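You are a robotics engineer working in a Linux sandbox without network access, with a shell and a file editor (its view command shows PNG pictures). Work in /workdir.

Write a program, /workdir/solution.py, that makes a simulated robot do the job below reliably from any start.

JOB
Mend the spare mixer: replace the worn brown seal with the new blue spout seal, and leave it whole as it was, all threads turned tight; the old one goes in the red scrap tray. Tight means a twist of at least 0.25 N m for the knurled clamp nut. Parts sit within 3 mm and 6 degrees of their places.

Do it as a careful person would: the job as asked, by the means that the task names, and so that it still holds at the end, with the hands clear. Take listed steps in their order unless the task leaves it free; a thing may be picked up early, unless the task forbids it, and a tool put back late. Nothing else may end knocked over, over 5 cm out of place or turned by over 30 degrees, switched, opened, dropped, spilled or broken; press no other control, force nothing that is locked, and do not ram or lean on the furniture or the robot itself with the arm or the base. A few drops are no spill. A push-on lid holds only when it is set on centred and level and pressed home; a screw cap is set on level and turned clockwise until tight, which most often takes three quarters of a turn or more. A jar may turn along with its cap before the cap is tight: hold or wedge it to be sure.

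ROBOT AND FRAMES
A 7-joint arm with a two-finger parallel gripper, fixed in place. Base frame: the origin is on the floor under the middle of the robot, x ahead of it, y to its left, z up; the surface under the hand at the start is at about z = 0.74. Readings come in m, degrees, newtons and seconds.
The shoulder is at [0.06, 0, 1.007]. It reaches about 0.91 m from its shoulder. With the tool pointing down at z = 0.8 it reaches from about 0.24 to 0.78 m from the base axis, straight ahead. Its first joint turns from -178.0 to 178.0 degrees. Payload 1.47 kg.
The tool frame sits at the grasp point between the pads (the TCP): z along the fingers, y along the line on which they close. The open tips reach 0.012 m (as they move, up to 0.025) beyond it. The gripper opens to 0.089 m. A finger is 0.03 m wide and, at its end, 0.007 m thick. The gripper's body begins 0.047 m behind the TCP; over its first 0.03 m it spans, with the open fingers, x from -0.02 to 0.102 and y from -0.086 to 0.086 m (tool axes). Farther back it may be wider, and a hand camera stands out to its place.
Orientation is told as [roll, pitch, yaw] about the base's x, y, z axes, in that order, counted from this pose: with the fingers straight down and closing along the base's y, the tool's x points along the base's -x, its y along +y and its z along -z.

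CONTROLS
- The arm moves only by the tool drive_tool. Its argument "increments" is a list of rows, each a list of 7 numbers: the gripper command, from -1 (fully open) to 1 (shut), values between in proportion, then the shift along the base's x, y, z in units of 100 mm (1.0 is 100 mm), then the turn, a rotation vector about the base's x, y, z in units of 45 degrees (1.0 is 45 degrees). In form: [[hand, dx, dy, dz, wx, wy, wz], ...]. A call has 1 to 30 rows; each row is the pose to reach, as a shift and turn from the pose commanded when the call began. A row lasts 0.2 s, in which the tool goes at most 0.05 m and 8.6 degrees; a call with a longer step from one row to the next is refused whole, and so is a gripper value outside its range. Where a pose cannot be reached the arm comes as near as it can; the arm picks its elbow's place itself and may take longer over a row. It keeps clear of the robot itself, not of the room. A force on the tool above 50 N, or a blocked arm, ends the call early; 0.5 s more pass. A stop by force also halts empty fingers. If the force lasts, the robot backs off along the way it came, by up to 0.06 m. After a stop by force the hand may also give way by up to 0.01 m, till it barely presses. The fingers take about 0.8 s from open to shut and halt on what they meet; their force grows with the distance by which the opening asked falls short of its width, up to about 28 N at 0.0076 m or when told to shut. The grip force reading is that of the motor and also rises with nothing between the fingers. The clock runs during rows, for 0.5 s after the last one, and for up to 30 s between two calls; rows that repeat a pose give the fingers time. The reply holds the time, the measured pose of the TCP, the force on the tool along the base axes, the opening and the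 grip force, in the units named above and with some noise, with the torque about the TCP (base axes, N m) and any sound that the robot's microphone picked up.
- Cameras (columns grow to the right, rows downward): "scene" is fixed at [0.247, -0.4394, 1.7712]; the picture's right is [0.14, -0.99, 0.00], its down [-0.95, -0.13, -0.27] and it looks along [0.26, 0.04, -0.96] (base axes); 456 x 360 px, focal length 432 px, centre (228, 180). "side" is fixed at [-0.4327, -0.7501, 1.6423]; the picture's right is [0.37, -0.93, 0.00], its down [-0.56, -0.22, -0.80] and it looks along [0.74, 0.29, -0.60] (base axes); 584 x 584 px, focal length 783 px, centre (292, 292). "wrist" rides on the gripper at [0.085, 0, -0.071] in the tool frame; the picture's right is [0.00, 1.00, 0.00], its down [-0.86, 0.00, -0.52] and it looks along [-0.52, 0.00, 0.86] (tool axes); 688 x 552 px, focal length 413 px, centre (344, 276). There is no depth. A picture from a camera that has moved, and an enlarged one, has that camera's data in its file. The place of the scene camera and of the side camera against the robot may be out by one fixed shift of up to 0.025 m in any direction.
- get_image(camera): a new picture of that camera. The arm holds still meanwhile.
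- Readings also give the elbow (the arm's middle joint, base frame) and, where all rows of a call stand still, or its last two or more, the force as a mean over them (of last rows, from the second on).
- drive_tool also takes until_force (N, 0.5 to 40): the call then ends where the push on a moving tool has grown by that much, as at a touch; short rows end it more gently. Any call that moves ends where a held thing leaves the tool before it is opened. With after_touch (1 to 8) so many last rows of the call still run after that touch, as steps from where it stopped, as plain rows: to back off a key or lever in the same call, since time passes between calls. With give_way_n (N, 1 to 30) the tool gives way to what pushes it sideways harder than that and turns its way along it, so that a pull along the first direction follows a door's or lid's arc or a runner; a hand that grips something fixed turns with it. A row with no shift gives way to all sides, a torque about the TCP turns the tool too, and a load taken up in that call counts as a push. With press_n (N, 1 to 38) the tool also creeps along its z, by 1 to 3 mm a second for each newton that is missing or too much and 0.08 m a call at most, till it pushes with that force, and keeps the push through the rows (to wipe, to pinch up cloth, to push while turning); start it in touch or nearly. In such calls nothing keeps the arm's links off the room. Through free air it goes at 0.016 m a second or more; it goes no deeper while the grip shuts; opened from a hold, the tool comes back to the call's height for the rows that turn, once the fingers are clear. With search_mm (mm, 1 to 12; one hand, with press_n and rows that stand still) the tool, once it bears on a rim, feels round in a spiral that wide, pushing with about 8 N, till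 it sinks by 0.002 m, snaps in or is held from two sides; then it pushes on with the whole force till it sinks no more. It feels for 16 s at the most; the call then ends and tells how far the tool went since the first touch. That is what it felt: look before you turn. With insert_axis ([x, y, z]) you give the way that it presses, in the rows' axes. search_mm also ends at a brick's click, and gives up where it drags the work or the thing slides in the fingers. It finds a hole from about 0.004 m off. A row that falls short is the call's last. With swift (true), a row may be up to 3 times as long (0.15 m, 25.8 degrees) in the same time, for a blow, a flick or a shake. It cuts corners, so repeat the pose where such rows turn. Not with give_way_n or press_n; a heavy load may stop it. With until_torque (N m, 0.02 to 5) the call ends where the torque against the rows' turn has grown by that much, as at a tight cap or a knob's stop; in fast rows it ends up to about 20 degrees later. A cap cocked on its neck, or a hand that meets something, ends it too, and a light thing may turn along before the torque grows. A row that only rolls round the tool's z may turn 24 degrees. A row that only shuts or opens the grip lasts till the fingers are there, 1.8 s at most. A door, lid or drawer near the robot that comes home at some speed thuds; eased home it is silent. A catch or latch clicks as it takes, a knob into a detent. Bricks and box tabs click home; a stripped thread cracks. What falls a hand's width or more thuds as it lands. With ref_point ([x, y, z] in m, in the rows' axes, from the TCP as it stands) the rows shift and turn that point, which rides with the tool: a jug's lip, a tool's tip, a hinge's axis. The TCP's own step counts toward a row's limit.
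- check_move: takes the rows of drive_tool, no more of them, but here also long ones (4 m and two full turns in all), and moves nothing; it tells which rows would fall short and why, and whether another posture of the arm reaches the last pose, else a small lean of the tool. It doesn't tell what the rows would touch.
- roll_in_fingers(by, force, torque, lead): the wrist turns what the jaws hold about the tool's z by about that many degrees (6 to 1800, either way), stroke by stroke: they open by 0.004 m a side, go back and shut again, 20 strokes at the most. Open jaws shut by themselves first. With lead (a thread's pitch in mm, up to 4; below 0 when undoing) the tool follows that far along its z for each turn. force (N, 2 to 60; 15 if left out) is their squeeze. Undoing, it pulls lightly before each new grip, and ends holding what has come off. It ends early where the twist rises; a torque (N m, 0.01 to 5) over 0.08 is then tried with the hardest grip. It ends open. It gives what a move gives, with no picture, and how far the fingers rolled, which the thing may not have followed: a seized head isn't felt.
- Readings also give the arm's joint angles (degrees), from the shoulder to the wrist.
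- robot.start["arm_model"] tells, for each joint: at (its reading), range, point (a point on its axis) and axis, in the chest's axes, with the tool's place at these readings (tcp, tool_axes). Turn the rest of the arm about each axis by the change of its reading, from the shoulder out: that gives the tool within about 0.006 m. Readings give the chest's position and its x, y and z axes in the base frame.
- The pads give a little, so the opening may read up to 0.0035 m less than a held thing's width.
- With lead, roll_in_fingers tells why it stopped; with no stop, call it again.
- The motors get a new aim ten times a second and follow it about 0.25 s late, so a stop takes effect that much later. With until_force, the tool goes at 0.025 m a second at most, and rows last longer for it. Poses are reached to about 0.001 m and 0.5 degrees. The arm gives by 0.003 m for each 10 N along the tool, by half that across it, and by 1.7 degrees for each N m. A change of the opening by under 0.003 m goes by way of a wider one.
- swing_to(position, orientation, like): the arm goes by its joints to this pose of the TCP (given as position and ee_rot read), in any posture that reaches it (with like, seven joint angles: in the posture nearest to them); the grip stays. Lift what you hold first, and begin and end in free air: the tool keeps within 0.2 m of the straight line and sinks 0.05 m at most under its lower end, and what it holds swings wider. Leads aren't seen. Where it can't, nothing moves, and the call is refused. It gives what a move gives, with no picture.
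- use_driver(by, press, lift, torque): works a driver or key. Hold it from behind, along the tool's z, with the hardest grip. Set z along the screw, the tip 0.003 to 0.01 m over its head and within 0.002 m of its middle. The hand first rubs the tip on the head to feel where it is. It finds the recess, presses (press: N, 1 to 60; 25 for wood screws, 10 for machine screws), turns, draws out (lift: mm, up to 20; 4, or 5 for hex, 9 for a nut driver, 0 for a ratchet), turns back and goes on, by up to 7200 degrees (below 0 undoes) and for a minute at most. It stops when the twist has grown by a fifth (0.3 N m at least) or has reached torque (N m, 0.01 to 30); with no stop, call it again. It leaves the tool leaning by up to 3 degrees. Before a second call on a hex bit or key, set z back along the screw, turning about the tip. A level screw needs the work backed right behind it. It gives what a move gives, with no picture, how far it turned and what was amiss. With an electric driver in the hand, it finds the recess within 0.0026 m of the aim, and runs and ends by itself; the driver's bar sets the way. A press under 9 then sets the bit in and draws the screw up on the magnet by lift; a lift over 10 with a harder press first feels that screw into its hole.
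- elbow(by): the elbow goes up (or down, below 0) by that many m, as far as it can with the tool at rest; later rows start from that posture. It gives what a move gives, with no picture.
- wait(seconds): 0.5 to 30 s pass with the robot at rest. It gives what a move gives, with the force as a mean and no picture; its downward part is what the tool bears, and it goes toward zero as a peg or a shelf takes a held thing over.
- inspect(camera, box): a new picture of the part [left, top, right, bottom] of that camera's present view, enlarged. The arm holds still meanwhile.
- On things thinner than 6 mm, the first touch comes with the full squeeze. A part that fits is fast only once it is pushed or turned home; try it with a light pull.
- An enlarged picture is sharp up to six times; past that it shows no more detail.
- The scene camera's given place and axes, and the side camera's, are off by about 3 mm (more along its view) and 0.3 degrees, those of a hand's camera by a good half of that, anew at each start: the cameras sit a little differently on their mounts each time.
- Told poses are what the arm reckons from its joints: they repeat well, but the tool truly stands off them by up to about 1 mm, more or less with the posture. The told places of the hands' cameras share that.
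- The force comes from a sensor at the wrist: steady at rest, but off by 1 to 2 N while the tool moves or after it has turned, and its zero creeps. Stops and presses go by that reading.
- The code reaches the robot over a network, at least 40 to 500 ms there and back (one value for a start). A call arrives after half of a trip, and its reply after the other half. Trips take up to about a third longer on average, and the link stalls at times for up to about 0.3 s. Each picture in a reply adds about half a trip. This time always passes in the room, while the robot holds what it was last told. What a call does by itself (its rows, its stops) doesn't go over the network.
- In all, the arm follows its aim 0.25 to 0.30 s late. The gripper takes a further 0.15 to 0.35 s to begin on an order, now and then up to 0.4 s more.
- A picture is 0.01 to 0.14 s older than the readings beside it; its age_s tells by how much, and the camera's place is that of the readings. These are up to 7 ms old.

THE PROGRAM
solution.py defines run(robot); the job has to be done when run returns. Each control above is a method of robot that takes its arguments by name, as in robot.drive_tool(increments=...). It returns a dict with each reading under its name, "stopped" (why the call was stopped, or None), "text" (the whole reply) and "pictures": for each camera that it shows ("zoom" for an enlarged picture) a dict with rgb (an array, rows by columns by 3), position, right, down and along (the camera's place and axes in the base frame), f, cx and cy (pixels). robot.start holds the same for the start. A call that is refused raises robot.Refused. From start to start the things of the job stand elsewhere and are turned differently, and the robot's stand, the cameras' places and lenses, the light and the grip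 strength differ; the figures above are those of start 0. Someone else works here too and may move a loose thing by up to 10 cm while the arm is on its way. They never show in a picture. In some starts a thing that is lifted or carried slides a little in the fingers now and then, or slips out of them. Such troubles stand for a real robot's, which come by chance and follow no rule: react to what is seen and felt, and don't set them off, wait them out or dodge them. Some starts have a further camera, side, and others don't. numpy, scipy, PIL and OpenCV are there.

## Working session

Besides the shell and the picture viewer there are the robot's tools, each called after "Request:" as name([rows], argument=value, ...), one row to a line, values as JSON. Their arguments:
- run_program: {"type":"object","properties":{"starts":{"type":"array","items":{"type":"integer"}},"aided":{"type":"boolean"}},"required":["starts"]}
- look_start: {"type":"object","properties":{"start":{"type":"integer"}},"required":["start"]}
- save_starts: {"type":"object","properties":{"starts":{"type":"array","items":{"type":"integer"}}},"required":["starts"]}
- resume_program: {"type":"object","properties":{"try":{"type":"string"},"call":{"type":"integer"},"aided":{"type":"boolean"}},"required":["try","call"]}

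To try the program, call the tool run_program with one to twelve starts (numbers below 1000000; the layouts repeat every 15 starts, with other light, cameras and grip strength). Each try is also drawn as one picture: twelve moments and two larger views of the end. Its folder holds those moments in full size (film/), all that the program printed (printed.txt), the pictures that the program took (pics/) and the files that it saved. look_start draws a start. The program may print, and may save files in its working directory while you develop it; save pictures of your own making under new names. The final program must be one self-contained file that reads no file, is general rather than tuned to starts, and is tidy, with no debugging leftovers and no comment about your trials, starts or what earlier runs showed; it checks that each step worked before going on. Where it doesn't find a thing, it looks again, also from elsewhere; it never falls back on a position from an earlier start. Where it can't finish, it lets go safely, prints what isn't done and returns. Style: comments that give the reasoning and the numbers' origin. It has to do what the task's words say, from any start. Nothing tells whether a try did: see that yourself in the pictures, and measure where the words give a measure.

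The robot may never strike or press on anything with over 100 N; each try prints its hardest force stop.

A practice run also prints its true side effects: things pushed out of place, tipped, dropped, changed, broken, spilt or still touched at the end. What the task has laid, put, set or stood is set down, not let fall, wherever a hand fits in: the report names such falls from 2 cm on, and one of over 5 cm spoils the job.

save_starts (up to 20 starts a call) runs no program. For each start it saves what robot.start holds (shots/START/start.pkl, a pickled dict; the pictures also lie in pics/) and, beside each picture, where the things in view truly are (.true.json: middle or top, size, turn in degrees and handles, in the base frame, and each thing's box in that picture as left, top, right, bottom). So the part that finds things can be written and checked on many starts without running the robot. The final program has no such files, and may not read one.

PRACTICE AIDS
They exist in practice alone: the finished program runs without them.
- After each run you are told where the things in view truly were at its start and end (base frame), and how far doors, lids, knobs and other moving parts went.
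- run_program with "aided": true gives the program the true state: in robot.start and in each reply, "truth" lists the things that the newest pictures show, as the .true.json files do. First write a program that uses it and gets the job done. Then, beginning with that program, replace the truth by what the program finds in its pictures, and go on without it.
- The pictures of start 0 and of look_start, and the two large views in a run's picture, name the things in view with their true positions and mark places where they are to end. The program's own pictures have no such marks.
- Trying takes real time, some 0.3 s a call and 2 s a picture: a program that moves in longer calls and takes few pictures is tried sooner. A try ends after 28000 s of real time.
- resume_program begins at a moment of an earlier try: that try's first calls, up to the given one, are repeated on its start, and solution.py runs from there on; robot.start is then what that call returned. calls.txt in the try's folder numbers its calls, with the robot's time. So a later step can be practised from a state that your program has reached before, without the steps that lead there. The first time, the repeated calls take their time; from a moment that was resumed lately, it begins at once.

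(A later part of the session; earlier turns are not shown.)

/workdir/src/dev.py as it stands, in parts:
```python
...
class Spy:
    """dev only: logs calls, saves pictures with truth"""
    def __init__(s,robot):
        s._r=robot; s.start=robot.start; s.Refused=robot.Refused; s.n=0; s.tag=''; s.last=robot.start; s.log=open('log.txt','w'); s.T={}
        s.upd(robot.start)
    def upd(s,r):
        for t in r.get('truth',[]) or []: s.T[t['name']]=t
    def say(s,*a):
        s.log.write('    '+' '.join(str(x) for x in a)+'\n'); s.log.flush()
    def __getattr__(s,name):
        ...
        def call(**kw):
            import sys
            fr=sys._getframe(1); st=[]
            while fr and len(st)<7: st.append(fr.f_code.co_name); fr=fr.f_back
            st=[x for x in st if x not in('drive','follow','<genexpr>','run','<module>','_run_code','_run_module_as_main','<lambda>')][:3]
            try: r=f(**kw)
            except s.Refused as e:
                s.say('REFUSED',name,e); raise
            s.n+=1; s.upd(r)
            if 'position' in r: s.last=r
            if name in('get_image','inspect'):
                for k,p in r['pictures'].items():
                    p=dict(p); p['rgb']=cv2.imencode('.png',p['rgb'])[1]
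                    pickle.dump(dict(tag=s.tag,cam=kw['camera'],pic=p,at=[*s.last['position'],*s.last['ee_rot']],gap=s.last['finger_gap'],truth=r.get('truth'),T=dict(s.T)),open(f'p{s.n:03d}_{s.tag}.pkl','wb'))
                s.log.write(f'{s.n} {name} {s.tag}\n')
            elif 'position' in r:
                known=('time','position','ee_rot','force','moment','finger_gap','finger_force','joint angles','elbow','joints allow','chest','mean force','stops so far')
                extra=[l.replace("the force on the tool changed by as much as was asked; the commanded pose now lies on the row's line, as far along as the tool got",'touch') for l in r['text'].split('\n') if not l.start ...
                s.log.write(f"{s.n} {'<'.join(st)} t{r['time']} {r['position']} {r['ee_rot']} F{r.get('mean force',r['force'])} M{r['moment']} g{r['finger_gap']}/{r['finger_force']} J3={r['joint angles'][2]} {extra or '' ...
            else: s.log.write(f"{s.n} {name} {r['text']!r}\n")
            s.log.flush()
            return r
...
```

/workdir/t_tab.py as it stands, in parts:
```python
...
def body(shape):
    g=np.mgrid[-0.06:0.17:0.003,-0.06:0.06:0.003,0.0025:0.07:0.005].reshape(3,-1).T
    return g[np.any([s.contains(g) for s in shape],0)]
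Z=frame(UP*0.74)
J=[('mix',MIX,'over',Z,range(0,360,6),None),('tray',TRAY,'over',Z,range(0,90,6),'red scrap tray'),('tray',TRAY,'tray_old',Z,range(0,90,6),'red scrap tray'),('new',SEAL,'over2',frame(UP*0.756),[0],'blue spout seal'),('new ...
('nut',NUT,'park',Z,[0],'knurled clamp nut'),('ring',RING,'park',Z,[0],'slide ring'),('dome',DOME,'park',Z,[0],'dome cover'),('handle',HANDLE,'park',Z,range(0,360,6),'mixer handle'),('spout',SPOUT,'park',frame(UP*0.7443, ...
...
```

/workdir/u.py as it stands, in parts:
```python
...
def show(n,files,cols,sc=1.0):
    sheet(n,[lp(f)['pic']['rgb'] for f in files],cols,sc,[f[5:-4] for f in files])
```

```bash
cd /workdir && grep -v "get_image\|inspect" runs/018_start2/log.txt | sed "s/ J3=[-0-9.]*//; s/'size': \[[^]]*\], //" | cut -c1-800
```

```text
1 check_move 'every row is in reach'
    {'stopped': None, 'every row is in reach': '', 'truth': [{'name': 'blue spout seal', 'centre': [0.67, 0.121, 0.813], 'yaw': -142.0, 'tilt': 0, 'foot_top_z': [0.81, 0.816]}, {'name': 'swivel spout', 'centre': [0.666, 0.05, 0.847], 'size': [0.049, 0.189, 0.064], 'yaw': -3.0, 'tilt': 1, 'foot_top_z': [0.813, 0.881]}, {'name': 'slide ring', 'centre': [0.67, 0.121, 0.86], 'size': [0.049, 0.049, 0.005], 'yaw': 0.0, 'tilt': 1, 'foot_top_z': [0.857, 0.863]}, {'name': 'mixer cartridge', 'centre': [0.67, 0.12, 0.876], 'size': [0.025, 0.025, 0.064], 'yaw': 1.0, 'tilt': 0, 'foot_top_z': [0.844, 0.908]}, {'name': 'knurled clamp nut', 'centre': [0.67, 0.12, 0.874], 'size': [0.048, 0.048, 0.023], 'yaw': -131.0, 'tilt': 0, 'foot_top_z': [0.863, 0.886]}, {'name': 'dome cover', 'centre': [0.499, 0.049, 
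2 check_move 'would fall short: row 2 (row 2: the arm is stretched; short by 0.238 m and 0.0 degrees; no clear posture reaches the last pose from here)'
    {'stopped': None, 'would fall short': 'row 2 (row 2: the arm is stretched; short by 0.238 m and 0.0 degrees; no clear posture reaches the last pose from here)', 'truth': [{'name': 'blue spout seal', 'centre': [0.67, 0.121, 0.813], 'yaw': -142.0, 'tilt': 0, 'foot_top_z': [0.81, 0.816]}, {'name': 'swivel spout', 'centre': [0.666, 0.05, 0.847], 'size': [0.049, 0.189, 0.064], 'yaw': -3.0, 'tilt': 1, 'foot_top_z': [0.813, 0.881]}, {'name': 'slide ring', 'centre': [0.67, 0.121, 0.86], 'size': [0.049, 0.049, 0.005], 'yaw': 0.0, 'tilt': 1, 'foot_top_z': [0.857, 0.863]}, {'name': 'mixer cartridge', 'centre': [0.67, 0.12, 0.876], 'size': [0.025, 0.025, 0.064], 'yaw': 1.0, 'tilt': 0, 'foot_top_z': [0.844, 0.908]}, {'name': 'knurled clamp nut', 'centre': [0.67, 0.12, 0.874], 'size': [0.048, 0.048,
3 check_move 'every row is in reach'
    {'stopped': None, 'every row is in reach': '', 'truth': [{'name': 'blue spout seal', 'centre': [0.67, 0.121, 0.813], 'yaw': -142.0, 'tilt': 0, 'foot_top_z': [0.81, 0.816]}, {'name': 'swivel spout', 'centre': [0.666, 0.05, 0.847], 'size': [0.049, 0.189, 0.064], 'yaw': -3.0, 'tilt': 1, 'foot_top_z': [0.813, 0.881]}, {'name': 'slide ring', 'centre': [0.67, 0.121, 0.86], 'size': [0.049, 0.049, 0.005], 'yaw': 0.0, 'tilt': 1, 'foot_top_z': [0.857, 0.863]}, {'name': 'mixer cartridge', 'centre': [0.67, 0.12, 0.876], 'size': [0.025, 0.025, 0.064], 'yaw': 1.0, 'tilt': 0, 'foot_top_z': [0.844, 0.908]}, {'name': 'knurled clamp nut', 'centre': [0.67, 0.12, 0.874], 'size': [0.048, 0.048, 0.023], 'yaw': -131.0, 'tilt': 0, 'foot_top_z': [0.863, 0.886]}, {'name': 'dome cover', 'centre': [0.499, 0.049, 
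4  t653.8 [0.6706,0.1205,0.8883] [-0.1,0.2,-178.4] F[0.25,-0.2,-0.12] M[0.05,0.01,0.0] g0.0715/0.1 ['fingers rolled: 84.0','strokes: 3','stopped: the twist at the wrist rose to the torque asked for']
    {'stopped': 'the twist at the wrist rose to the torque asked for', 'time': 653.8, 'position': [0.6706, 0.1205, 0.8883], 'ee_rot': [-0.1, 0.2, -178.4], 'force': [0.0, -0.4, -0.1], 'mean force': [0.25, -0.2, -0.12], 'moment': [0.05, 0.01, 0.0], 'finger_gap': 0.0715, 'finger_force': 0.1, 'joint angles': [17.0, 33.7, -7.7, 83.6, 4.9, 62.8, 6.6], 'elbow': [0.2588, 0.053, 1.2221], 'chest position': [0.0001, -0.0001, 1.0068], 'chest axes': [[1.0, 0.0, 0.0], [0.0, 1.0, 0.0], [0.0, 0.0, 1.0]], 'stops so far': '2, the hardest at 54 N', 'fingers rolled': 84.0, 'strokes': 3, 'truth': [{'name': 'blue spout seal', 'centre': [0.67, 0.121, 0.813], 'yaw': -143.0, 'tilt': 0, 'foot_top_z': [0.81, 0.816]}, {'name': 'swivel spout', 'centre': [0.666, 0.05, 0.847], 'size': [0.049, 0.189, 0.064], 'yaw': -4.0,
    {'name': 'swivel spout', 'centre': [0.666, 0.05, 0.847], 'yaw': -4.0, 'tilt': 1, 'foot_top_z': [0.814, 0.881]}
6 grip t656.2 [0.6706,0.1205,0.8883] [-0.1,0.2,-178.4] F[0.05,-0.28,-0.17] M[0.05,-0.01,0.0] g0.0701/0.1 
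7 move t657.7 [0.6698,0.1203,0.9589] [-0.1,0.1,-178.4] F[-0.3,-0.1,-0.6] M[0.01,-0.02,0.0] g0.0701/0.2 
8 move t661.5 [0.6698,0.0203,0.8685] [0.1,-0.1,-89.9] F[0.3,-0.4,0.3] M[0.07,0.02,0.0] g0.0499/0.0 
9 grip t663.3 [0.6689,0.0198,0.8682] [0.0,-0.1,-90.0] F[-0.78,-0.49,0.15] M[0.0,0.05,-0.05] g0.0211/2.7 
10 weigh t665.0 [0.669,0.0198,0.8682] [0.1,-0.1,-90.0] F[-0.9,-1.16,0.24] M[-0.01,0.04,-0.06] g0.0211/1.7 
11 grip t667.0 [0.669,0.0198,0.8682] [0.1,-0.1,-90.0] F[-0.03,-0.34,-0.11] M[0.03,0.02,0.0] g0.0499/0.1 
    {'name': 'swivel spout', 'centre': [0.668, 0.05, 0.847], 'yaw': -1.0, 'tilt': 1, 'foot_top_z': [0.814, 0.881]}
13 move t668.9 [0.669,0.0201,0.9586] [0.0,-0.1,-89.9] F[0.0,-0.2,-0.9] M[0.02,0.02,0.01] g0.0499/0.1 
    {'name': 'knurled clamp nut', 'centre': [0.67, 0.12, 0.874], 'yaw': 150.0, 'tilt': 0, 'foot_top_z': [0.862, 0.886]}
    760.7 333.0 139.8 (552, 688, 3)
    836.6 291.4 156.6 (552, 688, 3)
    2282.2 310.9 -132.5 (552, 688, 3)
```

```bash
cd /workdir && cat > src/10_arm.py <<'E'
import copy

import cv2
import numpy as np
from scipy import ndimage
from scipy.spatial import cKDTree
from scipy.spatial.transform import Rotation

UP = np.array([0.0, 0.0, 1.0])
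OPEN = 0.089                                       # the gripper's widest opening


class Trouble(Exception):
    """A step did not work; the text says how."""


# ---------------------------------------------------------------- geometry

def wrap(degrees):
    return (degrees + 180.0) % 360.0 - 180.0


def bearing(v):
    return float(np.degrees(np.arctan2(v[1], v[0])))


def toward(degrees):
    return np.array([np.cos(np.radians(degrees)), np.sin(np.radians(degrees)), 0.0])


def outward(p):
    """Bearing of a point from the shoulder."""
    return bearing([p[0] - 0.06, p[1]])


def stretch(p):
    """Level distance of points from the shoulder."""
    return np.hypot(p[..., 0] - 0.06, p[..., 1])


def apart(p, q):
    """Level distance between points."""
    return np.hypot(p[..., 0] - q[0], p[..., 1] - q[1])


def at_height(p, z):
    return np.array([p[0], p[1], z])


def frame(origin=(0, 0, 0), yaw=0.0, pitch=0.0, roll=0.0):
    """A placement, as a 4 x 4 matrix."""
    place = np.eye(4)
    place[:3, :3] = Rotation.from_euler("xyz", [roll, pitch, yaw], degrees=True).as_matrix()
    place[:3, 3] = origin
    return place


def carried(place, points):
    return np.asarray(points) @ place[:3, :3].T + place[:3, 3]


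def local(place, points):
    return (np.asarray(points) - place[:3, 3]) @ place[:3, :3]


def tilt(place):
    return float(np.degrees(np.arccos(np.clip(place[2, 2], -1, 1))))


def pose(p, heading, lean=0.0, roll=0.0):
    """A tool pose, [x, y, z, roll, pitch, yaw]: the camera lies toward `heading`, and the fingers lean that way."""
    return np.array([p[0], p[1], p[2], roll, lean, heading + 180.0])


def turn_of(q):
    return Rotation.from_euler("xyz", q[3:], degrees=True)


def tool_frame(q):
    return frame(q[:3], q[5], q[4], q[3]) @ frame(pitch=180)


def pose_of(tool):
    turn = Rotation.from_matrix((tool @ frame(pitch=180))[:3, :3])
    return np.concatenate([tool[:3, 3], turn.as_euler("xyz", degrees=True)])


def shifted(q, d):
    return np.concatenate([q[:3] + d, q[3:]])


def raised_to(q, z):
    return shifted(q, UP * (z - q[2]))


def unwound(q):
    """The last joint is mid-range with the camera outward; yaws counted from there never cross its stop."""
    middle = outward(q) + 180.0
    return np.array([*q[:5], middle + wrap(q[5] - middle)])


def between(a, b, step=0.035):
    """The poses that lead from a to b, `step` metres and 7.5 degrees apart at most (a row may turn 8.6)."""
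    a, b = unwound(a), unwound(b)
    n = int(max(np.linalg.norm((b - a)[:3]) / step, np.abs((b - a)[3:]).sum() / 7.5)) + 1
    return [a + (b - a) * (i + 1) / n for i in range(n)]


def tip(gap):
    """How far the fingertips reach beyond the TCP at this opening (the linkage swings them forward)."""
    return float(np.interp(gap, [0.0, 0.02, 0.04, 0.05, 0.06, 0.07, OPEN],
                           [0.025, 0.0253, 0.024, 0.0228, 0.021, 0.0187, 0.012]))


# ---------------------------------------------------------------- the arm

class Arm:
    """Drives the tool and keeps track of the commanded pose, from which every row counts."""

    def __init__(self, robot):
        self.robot = robot
        self.hand = -1.0
        self.note(robot.start)
        self.aim = self.at.copy()

    def note(self, reply):
        self.reply = reply
        self.at = np.array([*reply["position"], *reply["ee_rot"]], float)
        self.force = np.array(reply.get("mean force", reply["force"]), float)
        self.gap = reply["finger_gap"]

    def rows(self, poses):
        back = turn_of(self.aim).inv()
        return np.array([[self.hand, *((q - self.aim)[:3] / 0.1), *((turn_of(q) * back).as_rotvec(degrees=True) / 45)]
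                         for q in poses]).tolist()

    def drive(self, poses, **stops):
        """Through these poses, a row each; True if a call was stopped."""
        for i in range(0, len(poses), 30):
            start, batch = self.aim, poses[i:i + 30]
            self.note(self.robot.drive_tool(increments=self.rows(batch), **stops))
            self.aim = batch[-1].copy()
            if self.reply["stopped"]:
                way = (self.aim - start)[:3]
                if "row's line" in self.reply["text"] and way @ way > 0:
                    self.aim[:3] = start[:3] + way * ((self.at - start)[:3] @ way) / (way @ way)
                else:
                    self.aim = self.at.copy()
                if "left the tool" in self.reply["text"]:
                    raise Trouble("it slipped out of the fingers")
                return True
        return False

    def move(self, *goals, step=0.035, rest=0):
        """Straight legs through free air, which have to arrive; `rest` more rows let the arm come to rest."""
        poses = [q for a, b in zip((self.aim, *goals), goals) for q in between(a, b, step)]
        if self.drive(poses + poses[-1:] * rest):
            raise Trouble(f"a move was stopped ({self.reply['stopped']})")
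        if np.linalg.norm((self.at - goals[-1])[:3]) > 0.008:
            self.aim = self.at.copy()
            raise Trouble("a pose was out of reach")

    def reaches(self, *goals):
        poses = [q for a, b in zip((self.aim, *goals), goals) for q in between(a, b)[::-6][::-1]]
        return "would fall short" not in self.robot.check_move(increments=self.rows(poses))["text"]

    def feel(self, way, force):
        """Creep along `way` till the push has grown by `force`; True at a touch."""
        return self.drive(between(self.aim, shifted(self.aim, way), 0.003), until_force=force)

    def spin(self, by, step, rise=0.0, **stops):
        """Turn about the upright tool's own axis, anticlockwise from above; True if stopped."""
        n = int(abs(by) / step) + 1
        return self.drive([self.aim + np.array([0, 0, rise, 0, 0, by]) * (i + 1) / n for i in range(n)], **stops)

    def roll(self, **how):
        """Roll what the fingers hold, stroke by stroke; gives the reason for the stop, if any."""
        self.note(self.robot.roll_in_fingers(**how))
        self.aim = self.at.copy()
        self.set_gap(self.gap)
        return self.reply["stopped"] or ""

    def set_gap(self, gap):
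        """The opening for the rows to come."""
        self.hand = float(np.clip(1.0 - 2.0 * gap / OPEN, -1.0, 1.0))

    def grip(self, gap):
        self.set_gap(gap)
        self.drive([self.aim] * 3)

    def swing(self, goal):
        """Go by the joints into the plain posture: elbow up, in the vertical plane through the goal."""
        side = outward(goal)
        like = [side, 20.0, 0.0, 90.0, 0.0, 70.0 - goal[4], wrap(side + 180.0 - goal[5])]
        self.note(self.robot.swing_to(position=goal[:3].tolist(), orientation=wrap(goal[3:]).tolist(),
                                      like=[float(x) for x in like]))
        self.aim = goal.copy()
E
cat > src/20_shapes.py <<'E'


# ---------------------------------------------------------------- shapes

def along_line(a, b, spacing):
    """Points on a straight edge, each with the edge's direction."""
    length = np.linalg.norm(b - a)
    n = int(length / spacing)
    return np.hstack([a + np.outer((np.arange(n) + 0.5) / max(n, 1), b - a), np.tile((b - a) / length, (n, 1))])


class Lathe:
    """A solid of revolution. `section` is its outline, (r, z) in mm, anticlockwise; `sharp` lists the corners
    that show as an edge from any side; the others show only where they are its skyline."""

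    def __init__(self, section, sharp=(), place=frame()):
        self.section, self.sharp, self.place = np.array(section) / 1000.0, sharp, place

    def contains(self, points):
        p = local(self.place, points)
        r, z = np.hypot(p[..., 0], p[..., 1]), p[..., 2]
        inside = np.zeros(r.shape, bool)
        for (r0, z0), (r1, z1) in zip(self.section, np.roll(self.section, -1, 0)):
            if z0 != z1:
                inside ^= ((z0 > z) != (z1 > z)) & (r < r0 + (z - z0) * (r1 - r0) / (z1 - z0))
        return inside

    def edges(self, eye):
        eye, found = local(self.place, eye), []
        sides = np.roll(self.section, -1, 0) - self.section
        for i, (r, z) in enumerate(self.section):
            angle = np.linspace(0, 2 * np.pi, int(2 * np.pi * r / 0.002), endpoint=False)
            c, s = np.cos(angle), np.sin(angle)
            faces = [dz * (eye[0] * c + eye[1] * s - r) > dr * (eye[2] - z) for dr, dz in (sides[i - 1], sides[i])]
            shows = faces[0] | faces[1] if i in self.sharp else faces[0] ^ faces[1]
            found.append(np.stack([r * c, r * s, 0 * c + z, -s, c, 0 * c], 1)[shows])
            dr, dz = sides[i]
            reach, need = dz * np.hypot(eye[0], eye[1]), dz * r + dr * (eye[2] - z)
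            if abs(need) < reach:                  # the sight grazes this cone along two lines
                for sign in (-1, 1):
                    out = toward(bearing(eye) + sign * np.degrees(np.arccos(need / reach)))
                    found.append(along_line(out * r + UP * z, out * (r + dr) + UP * (z + dz), 0.002))
        return np.vstack(found)


class Slab:
    """A box that hangs from its top face, whose four edges show; sizes in mm."""

    def __init__(self, length, width, depth, place):
        self.half, self.place = np.array([length, width, depth]) / 2000.0, place

    def contains(self, points):
        return (np.abs(local(self.place, points) + UP * self.half[2]) < self.half).all(-1)

    def edges(self, eye):
        corners = self.half * np.array([[1, 1, 0], [-1, 1, 0], [-1, -1, 0], [1, -1, 0]])
        return np.vstack([along_line(corners[i - 1], corners[i], 0.003) for i in range(4)])


def band(inner, outer, height):
    return Lathe([(inner, 0), (outer, 0), (outer, height), (inner, height)], (0, 1, 2, 3))


def placed(shape, place):
    """A shape, which is a list of solids, moved to a place."""
    solids = [copy.copy(solid) for solid in shape]
    for solid in solids:
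        solid.place = place @ solid.place
    return solids


def hidden(shape, points, eye):
    """Which points the shape hides from the eye."""
    sight = (eye - points) / np.linalg.norm(eye - points, axis=1, keepdims=True)
    steps = points[:, None] + sight[:, None] * np.geomspace(0.0007, 0.14, 46)[:, None]
    return np.any([np.zeros(len(points), bool)] + [solid.contains(steps).any(1) for solid in shape], 0)


def outline(shape, place, eye):
    """The points on a shape's edges that show from `eye`, and the edges' directions there."""
    shape = placed(shape, place)
    edges = [(solid.place, solid.edges(eye)) for solid in shape]
    points = np.vstack([carried(own, e[:, :3]) for own, e in edges])
    ways = np.vstack([e[:, 3:] @ own[:3, :3].T for own, e in edges])
    shows = ~hidden(shape, points, eye)
    return points[shows], ways[shows]


def filling(shape, spacing):
    """A grid of points inside the shape."""
    grid = np.mgrid[-0.06:0.17:spacing, -0.06:0.061:spacing, 0.001:0.17:spacing].reshape(3, -1).T
    return grid[np.any([solid.contains(grid) for solid in shape], 0)]


# Sizes as measured on the mixer. Origin: on the axis at the part's foot; x runs toward the spout.
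SEAL = [band(20.8, 25, 6)]
RING = [band(20.8, 24.5, 5)]
NUT = [Lathe([(20.5, 0), (24, 0), (24, 22.7), (23.2, 23.5), (9.7, 23.5), (9.2, 23), (9.2, 20), (20.5, 20)],
             (0, 1, 3, 4))]
DOME = [Lathe([(25, 0), (27.5, 0), (27.5, 15), (26.7, 18), (25, 21), (18, 24), (10.5, 24), (10.5, 21), (25, 16)],
              (0, 1, 6))]
HANDLE = [Lathe([(0, 0), (19, 0), (20, 1), (20, 18.3), (18.7, 20.8), (12, 24), (0, 24)], (3,)),
          Slab(69.4, 15, 5, frame([0.051, 0, 0.0267], pitch=-11.7)),
          *[Lathe([(0, 0), (2.5, 0), (2.5, 0.2), (0, 0.2)], (2,), frame([0.004, y, 0.024])) for y in (-0.004, 0.004)]]
SPOUT = [band(20.8, 24.5, 41),
         Lathe([(0, 0), (10.5, 0), (10.5, 125), (0, 125)], (), frame([0.024, 0, 0.0187], pitch=74.3))]
TRAY = [Slab(110, 110, 22, frame(UP * 0.022))]
PLATE = [Slab(120, 100, 35, frame(UP * 0.035))]
POST = [Lathe([(13.5, 70), (20, 70), (20, 133), (18.5, 134), (13.5, 134)], (3, 4)),
        Lathe([(0, 134), (12.5, 134), (12.5, 142), (8.5, 142), (8.5, 152), (0, 152)], (2, 3))]
BODY = [Lathe([(0, 35), (24.5, 35), (24.5, 70), (0, 70)]), Slab(9, 9, 16, frame(UP * 0.168))]
E
cat > src/30_vision.py <<'E'


# ---------------------------------------------------------------- fitting shapes to pictures

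def sample(image, uv):
    uv = uv.astype(np.float32)
    return cv2.remap(image, uv[..., 0], uv[..., 1], cv2.INTER_LINEAR)


class View:
    """A picture of the hand camera, with the tool's placement and opening at that moment.
    `mount` is the camera's offset from its told place, in the tool's axes."""

    def __init__(self, picture, tool, gap, mount, shrink=1):
        self.rgb = cv2.resize(np.float32(picture["rgb"]), None, fx=1 / shrink, fy=1 / shrink,
                              interpolation=cv2.INTER_AREA)
        self.tool, self.gap = tool, gap
        self.eye = np.array(picture["position"]) + tool[:3, :3] @ mount
        self.axes = np.array([picture["right"], picture["down"], picture["along"]])
        self.f, self.centre = picture["f"] / shrink, np.array([picture["cx"], picture["cy"]]) / shrink - 0.5
        # The square root evens out the grain and lifts the contrast between dark colours.
        tone = cv2.GaussianBlur(np.sqrt(self.rgb + 4.0), (0, 0), 0.8)
        self.slopes = [cv2.Sobel(tone, cv2.CV_32F, *d, scale=1 / 8) for d in ((1, 0), (0, 1))]
        self.rough = View(picture, tool, gap, mount, 2 * shrink) if self.f > 650 else None

    def pixels(self, points):
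        p = (points - self.eye) @ self.axes.T
        return self.centre + self.f * p[..., :2] / np.maximum(p[..., 2:], 1e-3)

    def shows(self, points):
        """Which points lie in the picture and not behind a finger."""
        uv = self.pixels(points)
        shows = ((uv > 2) & (uv < np.array(self.rgb.shape[1::-1]) - 3)).all(-1)
        eye, p = local(self.tool, self.eye), local(self.tool, points)
        for x in (-0.016, -0.008, 0.0, 0.008, 0.016):          # slices through the fingers, which are 30 mm wide
            share = (eye[0] - x) / np.maximum(eye[0] - p[..., 0], 1e-6)
            out = np.abs(eye[1] + share * (p[..., 1] - eye[1])) - self.gap / 2
            back = tip(self.gap) + 0.002 - (eye[2] + share * (p[..., 2] - eye[2]))
            shows &= ~((share < 1) & (back > 0) & (out > -0.001) & (out < np.maximum(0.013, 1.5 * back - 0.035)))
        return shows

    def colour(self, points):
        """The median colour at those of the points that show."""
        points = points[self.shows(points)]
        return np.median(sample(self.rgb, self.pixels(points)[None])[0], 0) + 1 if len(points) else np.ones(3)

    def busy(self, points):
        """Which of a grid of points have an edge on them; the bare bench and soft shadows stay under 0.2."""
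        slope = np.sqrt(sum((cv2.GaussianBlur(s, (0, 0), 1.0) ** 2).sum(2) for s in self.slopes))
        return sample(cv2.medianBlur(slope, 3), self.pixels(points)) > 0.22


def edges_across(view, uv, normals, reach):
    """For every pixel on the line across each outline point: where on that line the nearest edge of the right
    direction lies, and how clear it is (0 to 1)."""
    t = np.arange(-reach, reach + 1.0)
    gx, gy = (sample(g, uv[:, None] + normals[:, None] * t[:, None]) for g in view.slopes)
    nx, ny = normals[:, :1, None], normals[:, 1:, None]
    across, lengthwise = np.linalg.norm(gx * nx + gy * ny, axis=2), np.linalg.norm(gy * nx - gx * ny, axis=2)
    before, after = np.roll(across, 1, 1), np.roll(across, -1, 1)
    clear = across ** 2 / (across ** 2 + 0.15 ** 2) * np.exp(-(2.5 * lengthwise / (across + 1e-6)) ** 2)
    peak = (across > before) & (across >= after) & (clear > 0.15)
    peak[:, [0, -1]] = False
    where = t + 0.5 * (after - before) / np.maximum(2 * across - before - after, 1e-6)
    nearest = ndimage.distance_transform_edt(~peak, (1e4, 1), return_distances=False, return_indices=True)[1]
    return np.take_along_axis(where * peak, nearest, 1), np.take_along_axis(clear * peak, nearest, 1)


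def freedom(shift, turn, axes=frame()):
    """How far a thing may be off: mm along and degrees about the given axes, as columns of small moves."""
    spread = np.concatenate([np.array(shift) / 1000.0, np.radians(turn)])
    return (np.kron(np.eye(2), axes[:3, :3]) * spread)[:, spread > 0]


def nudged(place, move):
    place = place.copy()
    place[:3, :3] = Rotation.from_rotvec(move[3:]).as_matrix() @ place[:3, :3]
    place[:3, 3] += move[:3]
    return place


def snap(view, shape, place, free, starts, drawn, cover=()):
    """From each start (in units of `free`), pull the outline onto the picture's edges by robust least squares.
    `drawn` is how far `place` is from the guess already. Gives the moves and their scores, best first."""
    points, ways = outline(shape, place, view.eye)
    shows = view.shows(points) & ~hidden(cover, points, view.eye)
    if shows.sum() < max(0.4 * len(points), 20):
        return starts[:1], np.zeros(1)
    points, ways = points[shows], ways[shows]
    uv = view.pixels(points)
    normals = (view.pixels(points + 1e-4 * ways) - uv)[:, ::-1] * [1, -1]
    normals /= np.linalg.norm(normals, axis=1, keepdims=True)
    rates = np.stack([((view.pixels(points + 0.01 * (m[:3] + np.cross(m[3:], points - place[:3, 3]))) - uv)
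                       * normals).sum(1) / 0.01 for m in free.T], 1)
    reach = int(min(np.abs(starts @ rates.T).max(), 120)) + 8
    where, clear = edges_across(view, uv, normals, reach)
    rows, moves, n = np.arange(len(uv)), starts.copy(), free.shape[1]
    squares = (rates[:, :, None] * rates[:, None, :]).reshape(len(uv), -1)
    for blur in (6.0, 4.0, 3.0, 2.0, 1.5, 1.2, 1.0, 1.0, 1.0)[4 * (len(starts) == 1):]:
        t = moves @ rates.T
        at = np.clip(np.rint(t).astype(int) + reach, 0, 2 * reach)
        miss = where[rows, at] - t
        weight = clear[rows, at] * np.exp(-0.5 * (miss / blur) ** 2)
        normal = (weight @ squares).reshape(-1, n, n) + 8.0 * np.eye(n)       # the guess pulls like 8 points
        moves += np.linalg.solve(normal, ((weight * miss) @ rates - 8.0 * (moves + drawn))[..., None])[..., 0]
    scores = weight.mean(1) - 0.002 * ((moves + drawn) ** 2).sum(1)
    order = np.argsort(-scores)
    return moves[order], scores[order]


def fit(view, shape, guess, free, tries=200, cover=()):
    """The placement near `guess` whose outline lies best on the picture's edges, and its score: about the share of
    the outline that does. `cover` is what may hide it. An enlarged picture is first fitted at the plain size."""
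    n = free.shape[1]
    starts = np.random.default_rng(0).normal(size=(tries, n)) * np.linspace(0, 1.2, tries)[:, None] ** 0.5
    if view.rough:
        place, score = fit(view.rough, shape, guess, free, tries, cover)
        moves, _ = snap(view, shape, place, free, 0.15 * starts[:40], np.zeros(n), cover)
        return nudged(place, free @ moves[0]), score
    moves, _ = snap(view, shape, guess, free, starts, np.zeros(n), cover)
    best = (guess, 0.0)
    for _ in range(tries // 50):                   # the rates hold only near the guess: redo the best few in place
        move = moves[0]
        moves = moves[np.linalg.norm(moves - move, axis=1) > 0.4]
        for share, count in ((0.5, 40), (0.2, 15), (0.0, 1)):
            more, scores = snap(view, shape, nudged(guess, free @ move), free, starts[:count] * share, move, cover)
            move = move + more[0]
        if scores[0] > best[1]:
            best = (nudged(guess, free @ move), float(scores[0]))
        if not len(moves):
            break
    return best


def best_of(fits):
    return max(fits, key=lambda found: found[1], default=(None, 0.0))


def hunt(view, shape, rest, centre, half, turns, keep):
    """The `keep` likeliest placements of a shape that lies as `rest` does, within `half` of `centre` and turned by
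    any of `turns`. A 4 mm grid of them is scored by how well the picture's edges run along the outline."""
    gx, gy = view.slopes
    xx, yy, xy = (cv2.GaussianBlur(m.sum(2), (0, 0), 2.0) for m in (gx * gx, gy * gy, gx * gy))
    grain = np.dstack([xx - yy, 2 * xy]) / (xx + yy + 0.02)[..., None]
    line = np.arange(-half, half + 0.001, 0.004)
    grid = np.stack([*np.meshgrid(line, line), np.zeros((len(line),) * 2)], -1).reshape(-1, 3)
    scores, places = [], [frame(at_height(centre, 0), turn) @ rest for turn in turns]
    for place in places:
        points, ways = (a[::len(a) // 60 + 1] for a in outline(shape, place, view.eye))
        way = view.pixels(points + 1e-4 * ways) - view.pixels(points)
        angle = np.float32(2 * np.arctan2(way[:, 0], -way[:, 1]))
        x, y, z = np.float32(view.axes @ grid.T)[..., None] + np.float32(view.axes @ (points - view.eye).T)[:, None]
        z = np.maximum(z, 1e-3) / np.float32(view.f)
        seen = cv2.remap(grain, x / z + float(view.centre[0]), y / z + float(view.centre[1]), cv2.INTER_NEAREST)
        scores.append((seen[..., 0] @ np.cos(angle) + seen[..., 1] @ np.sin(angle)) / len(points))
    scores = np.reshape(scores, (len(places), len(line), len(line)))
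    scores[scores < ndimage.maximum_filter(scores, (3, 5, 5))] = -1
    peaks = [divmod(i, len(grid)) for i in np.argsort(-scores, None)[:keep]]
    return [frame(grid[j]) @ places[i] for i, j in peaks]
E
cat > src/40_job.py <<'E'


# ---------------------------------------------------------------- the things

TABLE = 0.74
STEM_TOP = 0.168                                   # heights on the mixer count from the table
POST_TOP = 0.134
PITCH, THREAD_TURNS = 0.0015, 4                    # the nut's thread
TWIST = 0.45                                       # N m: well over the 0.25 asked, under the 0.6 where the pads slip
SQUEEZE = 0.009                                    # gives the full grip, yet empty fingers stay off the loose stem
PLAY = 0.016                                       # the fingers come and go this much wider than the part
SEEN = 0.36                                        # a fit's score is over 0.4 on the thing, under 0.3 beside it

# Colours: ranges of red/green and blue/green, with the grey bench as white.
GREY = ((0.8, 1.2), (0.85, 1.25))
BRASS = ((1.1, 1.6), (0.0, 0.6))
BROWN = ((1.2, 1.7), (0.6, 0.92))
BLUE = ((0.0, 0.72), (1.55, 9.0))
RED = ((1.5, 9.0), (0.8, 1.2))


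class Thing:
    """Something to be found on the bench. `rests`: the ways it can lie; `turns`: the turns that look different."""

    def __init__(self, name, shape, colour, rests=(frame(),), turns=(0,), spacing=0.003):
        self.name, self.shape, self.colour, self.rests, self.turns = name, shape, colour, rests, turns
        self.body = filling(shape, spacing)
        self.place = None                          # where it was last seen or put

    def points(self, place=None):
        return carried(self.place if place is None else place, self.body)


class Part(Thing):
    """A part of the mixer: `seat` is the height of its foot there, `width` the opening that holds it, and `hold`
    the tool's pose in the part's own frame."""

    def __init__(self, name, shape, colour, seat, width, hold, **lying):
        super().__init__(name, shape, colour, **lying)
        self.seat, self.width, self.hold, self.lean = seat, width, tool_frame(hold), hold[4]
        self.height = shape[0].section[:, 1].max()
        self.round = len(self.turns) == 1
        self.mounted = False


def by_corner(z):
    """The hold on a seal. Its seat is deeper under the stem's top than the fingers are long, so the hand leans by
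    45 degrees and pinches it with the pads' lower corners, which end `z` over its foot."""
    leaning = pose([0, 0, z], 180, 45)
    return shifted(leaning, -tool_frame(leaning)[:3, :3] @ [-0.015, 0, tip(0.05)])


def mixer_parts():
    """From the top down, and last the new seal. The fingertips end just over the part below."""
    flat = [frame(UP * z) for z in (0.002, 0.016)]             # on the bench or in the tray; on the board's rails
    return [Part("handle", HANDLE, GREY, 0.154, 0.040, pose([0, 0, 0.027], 180), turns=range(0, 360, 6)),
            Part("dome cover", DOME, GREY, 0.128, 0.055, pose([0, 0, 0.025], 180)),
            Part("clamp nut", NUT, BRASS, 0.122, 0.048, pose([0, 0, 0.027], 180)),
            Part("slide ring", RING, GREY, 0.117, 0.049, pose([0, 0, 0.0238], 180)),
            # Held by its hub the spout swings down, so it is held by the tube. It lies on hub and nozzle.
            Part("spout", SPOUT, GREY, 0.076, 0.021, pose([0.048, 0, 0.039], 180), turns=range(0, 360, 4),
                 rests=[frame(UP * 0.0043, pitch=10)]),
            Part("brown seal", SEAL, BROWN, 0.070, 0.050, by_corner(-0.0005), rests=flat),
            Part("blue seal", SEAL, BLUE, 0.070, 0.050, by_corner(-0.003), rests=flat)]


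def hand_room(tool, gap, points):
    """The least distance from the points to the hand, taken as boxes: fingers, knuckles, body with camera."""
    p = local(tool, points)
    p[:, 1] = np.abs(p[:, 1])
    boxes = [([-0.015, gap / 2, -0.017], [0.015, gap / 2 + 0.011, tip(gap)]),
             ([-0.018, gap / 2, -0.047], [0.018, gap / 2 + 0.042, -0.017]),
             ([-0.060, 0.0, -0.250], [0.102, 0.086, -0.047])]
    return min(np.linalg.norm(np.maximum(np.maximum(low - p, p - high), 0), axis=1).min() for low, high in boxes)


def pad_corners(gap):
    return np.array([[x, y, tip(gap)] for x in (-0.015, 0.015) for y in (-gap / 2, gap / 2)])


# ---------------------------------------------------------------- the job

class Job:
    def __init__(self, robot):
        self.robot, self.arm = robot, Arm(robot)
        self.parts = mixer_parts()
        self.handle, self.dome, self.nut, self.ring, self.spout, self.old, self.new = self.parts
        self.tray = Thing("scrap tray", TRAY, RED, turns=range(0, 90, 6), spacing=0.005)
        self.mixer = Thing("mixer", PLATE + BODY + POST, GREY, spacing=0.004)
        self.held, self.in_hand = None, None       # the part in the fingers, and its placement in the tool's frame
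        self.mount = np.zeros(3)
        self.first = View(robot.start["pictures"]["wrist"], tool_frame(self.arm.at), OPEN, self.mount)
        self.white = self.heading = self.spots = self.elbow_room = None

    # ------------------------------------------------------------ moving and looking

    def around(self, *but):
        """Points in everything whose place is known."""
        things = [t for t in (self.mixer, self.tray, *self.parts) if t.place is not None and t not in but]
        return np.vstack([t.points() for t in things] + [np.zeros((1, 3))])

    def go(self, goal):
        """Up, across and down, no higher than it takes to pass over everything."""
        arm, points = self.arm, self.around(self.held)
        load = carried(self.in_hand, self.held.body[::5]) if self.held else pad_corners(arm.gap)
        tree = cKDTree(points)

        def passes(q):
            tool = tool_frame(q)
            below = carried(tool, load)            # nothing loose on the bench is 0.07 m tall
            return (below[:, 2].min() > TABLE + 0.07 and hand_room(tool, arm.gap, points) > 0.012
                    and tree.query(below, distance_upper_bound=0.012)[0].min() > 0.012)

        z = max(arm.aim[2], goal[2])
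        while z < 1.05 and not all(map(passes, between(raised_to(arm.aim, z), raised_to(goal, z), 0.02))):
            z += 0.015
        arm.move(raised_to(arm.aim, z), raised_to(goal, z), goal, rest=2)

    def look(self, point=None, half=0.0):
        """A picture of the hand camera; given a point, an enlarged one of what lies within `half` of it."""
        tool = tool_frame(self.arm.at)
        if point is None:
            picture = self.robot.get_image(camera="wrist")["pictures"]["wrist"]
        else:                                      # the camera rides on the tool, so the first view tells the pixels
            point = carried(self.first.tool, local(tool, point))
            uv, r = self.first.pixels(point), self.first.f * half / np.linalg.norm(point - self.first.eye)
            box = np.clip([uv - r, uv + r], 0, self.first.rgb.shape[1::-1])
            picture = self.robot.inspect(camera="wrist", box=[int(x) for x in box.ravel()])["pictures"]["zoom"]
        return View(picture, tool, self.arm.gap, self.mount)

    def vantage(self, spot, height):
        """The pose from which the camera, which is tipped by 31 degrees, looks down on a spot from that height.
        It stays where the arm reaches easily, and looks on from there."""
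        back = stretch(spot) - np.clip(stretch(spot), 0.38, 0.70)
        q = pose(at_height(spot - back * toward(outward(spot)), TABLE + height), outward(spot),
                 31 + np.degrees(np.arctan2(back, height)))
        q = shifted(q, -tool_frame(q)[:3, :3] @ local(self.first.tool, self.first.eye))
        while hand_room(tool_frame(q), self.arm.gap, self.around(self.held)) < 0.035:
            q = shifted(q, UP * 0.01)
        return q

    def look_down(self, spot, height):
        if not self.held:
            self.arm.set_gap(OPEN)
        self.go(self.vantage(spot, height))
        return self.look()

    def on_axis(self, height):
        return self.mixer.place @ frame(UP * height)

    def over_mixer(self, height, turn=0.0):
        self.arm.set_gap(OPEN)
        self.go(pose(self.on_axis(height)[:3, 3], self.heading + turn))

    # ------------------------------------------------------------ finding things

    def find_mixer(self):
        """Look along the bench, first where the scene camera is aimed."""
        whole = self.mixer.shape + [s for p in self.parts[:5] for s in placed(p.shape, frame(UP * p.seat))]
        scene = self.robot.start["pictures"]["scene"]
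        eye, along = np.array(scene["position"]), np.array(scene["along"])
        ahead = outward(eye + along * (TABLE - eye[2]) / along[2])
        for i, (side, reach) in enumerate([(0, 0.62), (0, 0.74), (30, 0.62), (-30, 0.62), (60, 0.62), (-60, 0.62)]):
            spot = [0.06, 0, TABLE] + reach * toward(ahead + side)
            if i == 0:
                self.arm.swing(self.vantage(spot, 0.47))
            view = self.look_down(spot, 0.47)
            guesses = hunt(view, whole, frame(UP * TABLE), spot, 0.22, range(0, 360, 6), 6)
            place, score = best_of(fit(view, whole, g, freedom([3, 3, 0], [0, 0, 3]), 60) for g in guesses)
            if score > 0.3 and self.survey_mixer(place):
                self.white = np.median(view.rgb.reshape(-1, 3), 0)
                return
        raise Trouble("the mixer was not found")

    def set_mixer(self, place):
        self.mixer.place = place
        self.heading = bearing(place[:, 0]) + 180.0            # the camera rides on the side away from the spout
        for part in self.parts:
            if part.mounted:
                part.place = self.on_axis(part.seat)

    def survey_mixer(self, guess):
        """Look closely from two opposite sides. The camera's own offset turns with the hand and the mixer does not,
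        which tells the two apart."""
        for part in self.parts[:6]:
            part.mounted = True
        self.set_mixer(guess)
        top = HANDLE + placed(DOME, frame(UP * (self.dome.seat - self.handle.seat)))
        fits = []
        for turn in (180, 0):
            self.over_mixer(0.22, turn)
            view = self.look()
            place, score = fit(view, top, self.handle.place, freedom([3, 3, 2], [0, 0, 1]))
            if score < SEEN:
                return False
            fits.append(place[:3, 3])
        middle = at_height(np.mean(fits, 0), TABLE + self.handle.seat)
        self.mount = self.mount + view.tool[:3, :3].T @ (middle - at_height(fits[1], np.mean(fits, 0)[2]))
        plate, _ = fit(view, PLATE, guess, freedom([3, 3, 2], [0, 0, 1]))
        self.set_mixer(frame(at_height(middle, TABLE), bearing(plate[:, 0])))
        return True

    def survey_bench(self):
        """Map the bare bench between the robot and the mixer: for each spot, how far it is from any edge."""
        near = np.sign(local(self.mixer.place, [0, 0, 0])[1])
        view = self.look_down(carried(self.mixer.place, [0.06, 0.22 * near, 0]), 0.45)
        u, v = np.mgrid[-0.25:0.38:0.004, 0.0:0.33:0.004]
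        self.spots = carried(self.mixer.place, np.dstack([u, near * v, 0 * u]))
        bare = view.shows(self.spots) & ~view.busy(self.spots)
        room = 0.004 * ndimage.distance_transform_edt(np.pad(bare, 1))[1:-1, 1:-1]
        patches, count = ndimage.label(room > 0.02)
        if not count:
            raise Trouble("there is no room on the bench for the parts")
        self.elbow_room = room * (patches == 1 + np.argmax(np.bincount(patches.ravel())[1:]))

    def looks_right(self, view, thing, place):
        r, g, b = view.colour(thing.points(place)[::3]) / self.white
        return all(low < x < high for x, (low, high) in zip((r / g, b / g), thing.colour))

    def search(self, view, thing, spot, half):
        """The thing's placement on the bench within `half` of the spot, if this view shows it."""
        free = freedom([2.5, 2.5, 1 + 2 * (len(thing.rests) > 1)], [0, 0, 3 * (len(thing.turns) > 1)])
        fits = []
        for rest in thing.rests:
            guesses = hunt(view, thing.shape, frame(UP * TABLE) @ rest, spot, half, thing.turns, 40)
            guesses = [g for g in guesses if self.looks_right(view, thing, g)][:5]
            fits += [fit(view, thing.shape, g, free, 60) for g in guesses]
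        fits = [f for f in fits if f[1] > SEEN and not self.mistaken(view, thing, *f)]
        return best_of(fits)[0]

    def mistaken(self, view, thing, place, score):
        """Chrome parts look alike: is this fit on the mixer, or on another part that still lies there?"""
        for other in (self.mixer, *self.parts):
            if other in (thing, self.held) or other.place is None or other.colour != thing.colour:
                continue
            tree = cKDTree(view.pixels(other.points()))
            if np.mean(tree.query(view.pixels(thing.points(place)[::5]))[0] < 4) > 0.5:
                if other is self.mixer or other.mounted:
                    return True
                if fit(view, other.shape, other.place, freedom([3, 3, 1], [0, 0, 2]), 60)[1] > score - 0.1:
                    return True
        return False

    def find(self, thing, closely=True):
        """Look where the thing was, then ever farther round the mixer. Gives a close view of it."""
        rounds = [(u, v) for u in (-0.2, 0.2, 0.0) for v in (0.02, -0.2)] + [(-0.4, -0.1), (0.4, -0.1), (0.0, 0.15)]
        spots = [(carried(self.mixer.place, [u, v, 0]), 0.40) for u, v in rounds]
        if thing.place is not None:
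            last = thing.points().mean(0)
            spots = [(last, 0.23), (last, 0.40)] + sorted(spots, key=lambda s: apart(s[0], last))
        for spot, height in spots:
            view = self.look_down(spot, height)
            place = self.search(view, thing, spot, 0.6 * height)
            if place is not None and closely and (height > 0.3 or apart(thing.points(place).mean(0), spot) > 0.03):
                spot = thing.points(place).mean(0)
                view = self.look_down(spot, 0.23)
                place = self.search(view, thing, spot, 0.14)
            if place is not None:
                thing.place = place
                return view
        raise Trouble(f"the {thing.name} was not found")

    def look_in_hand(self):
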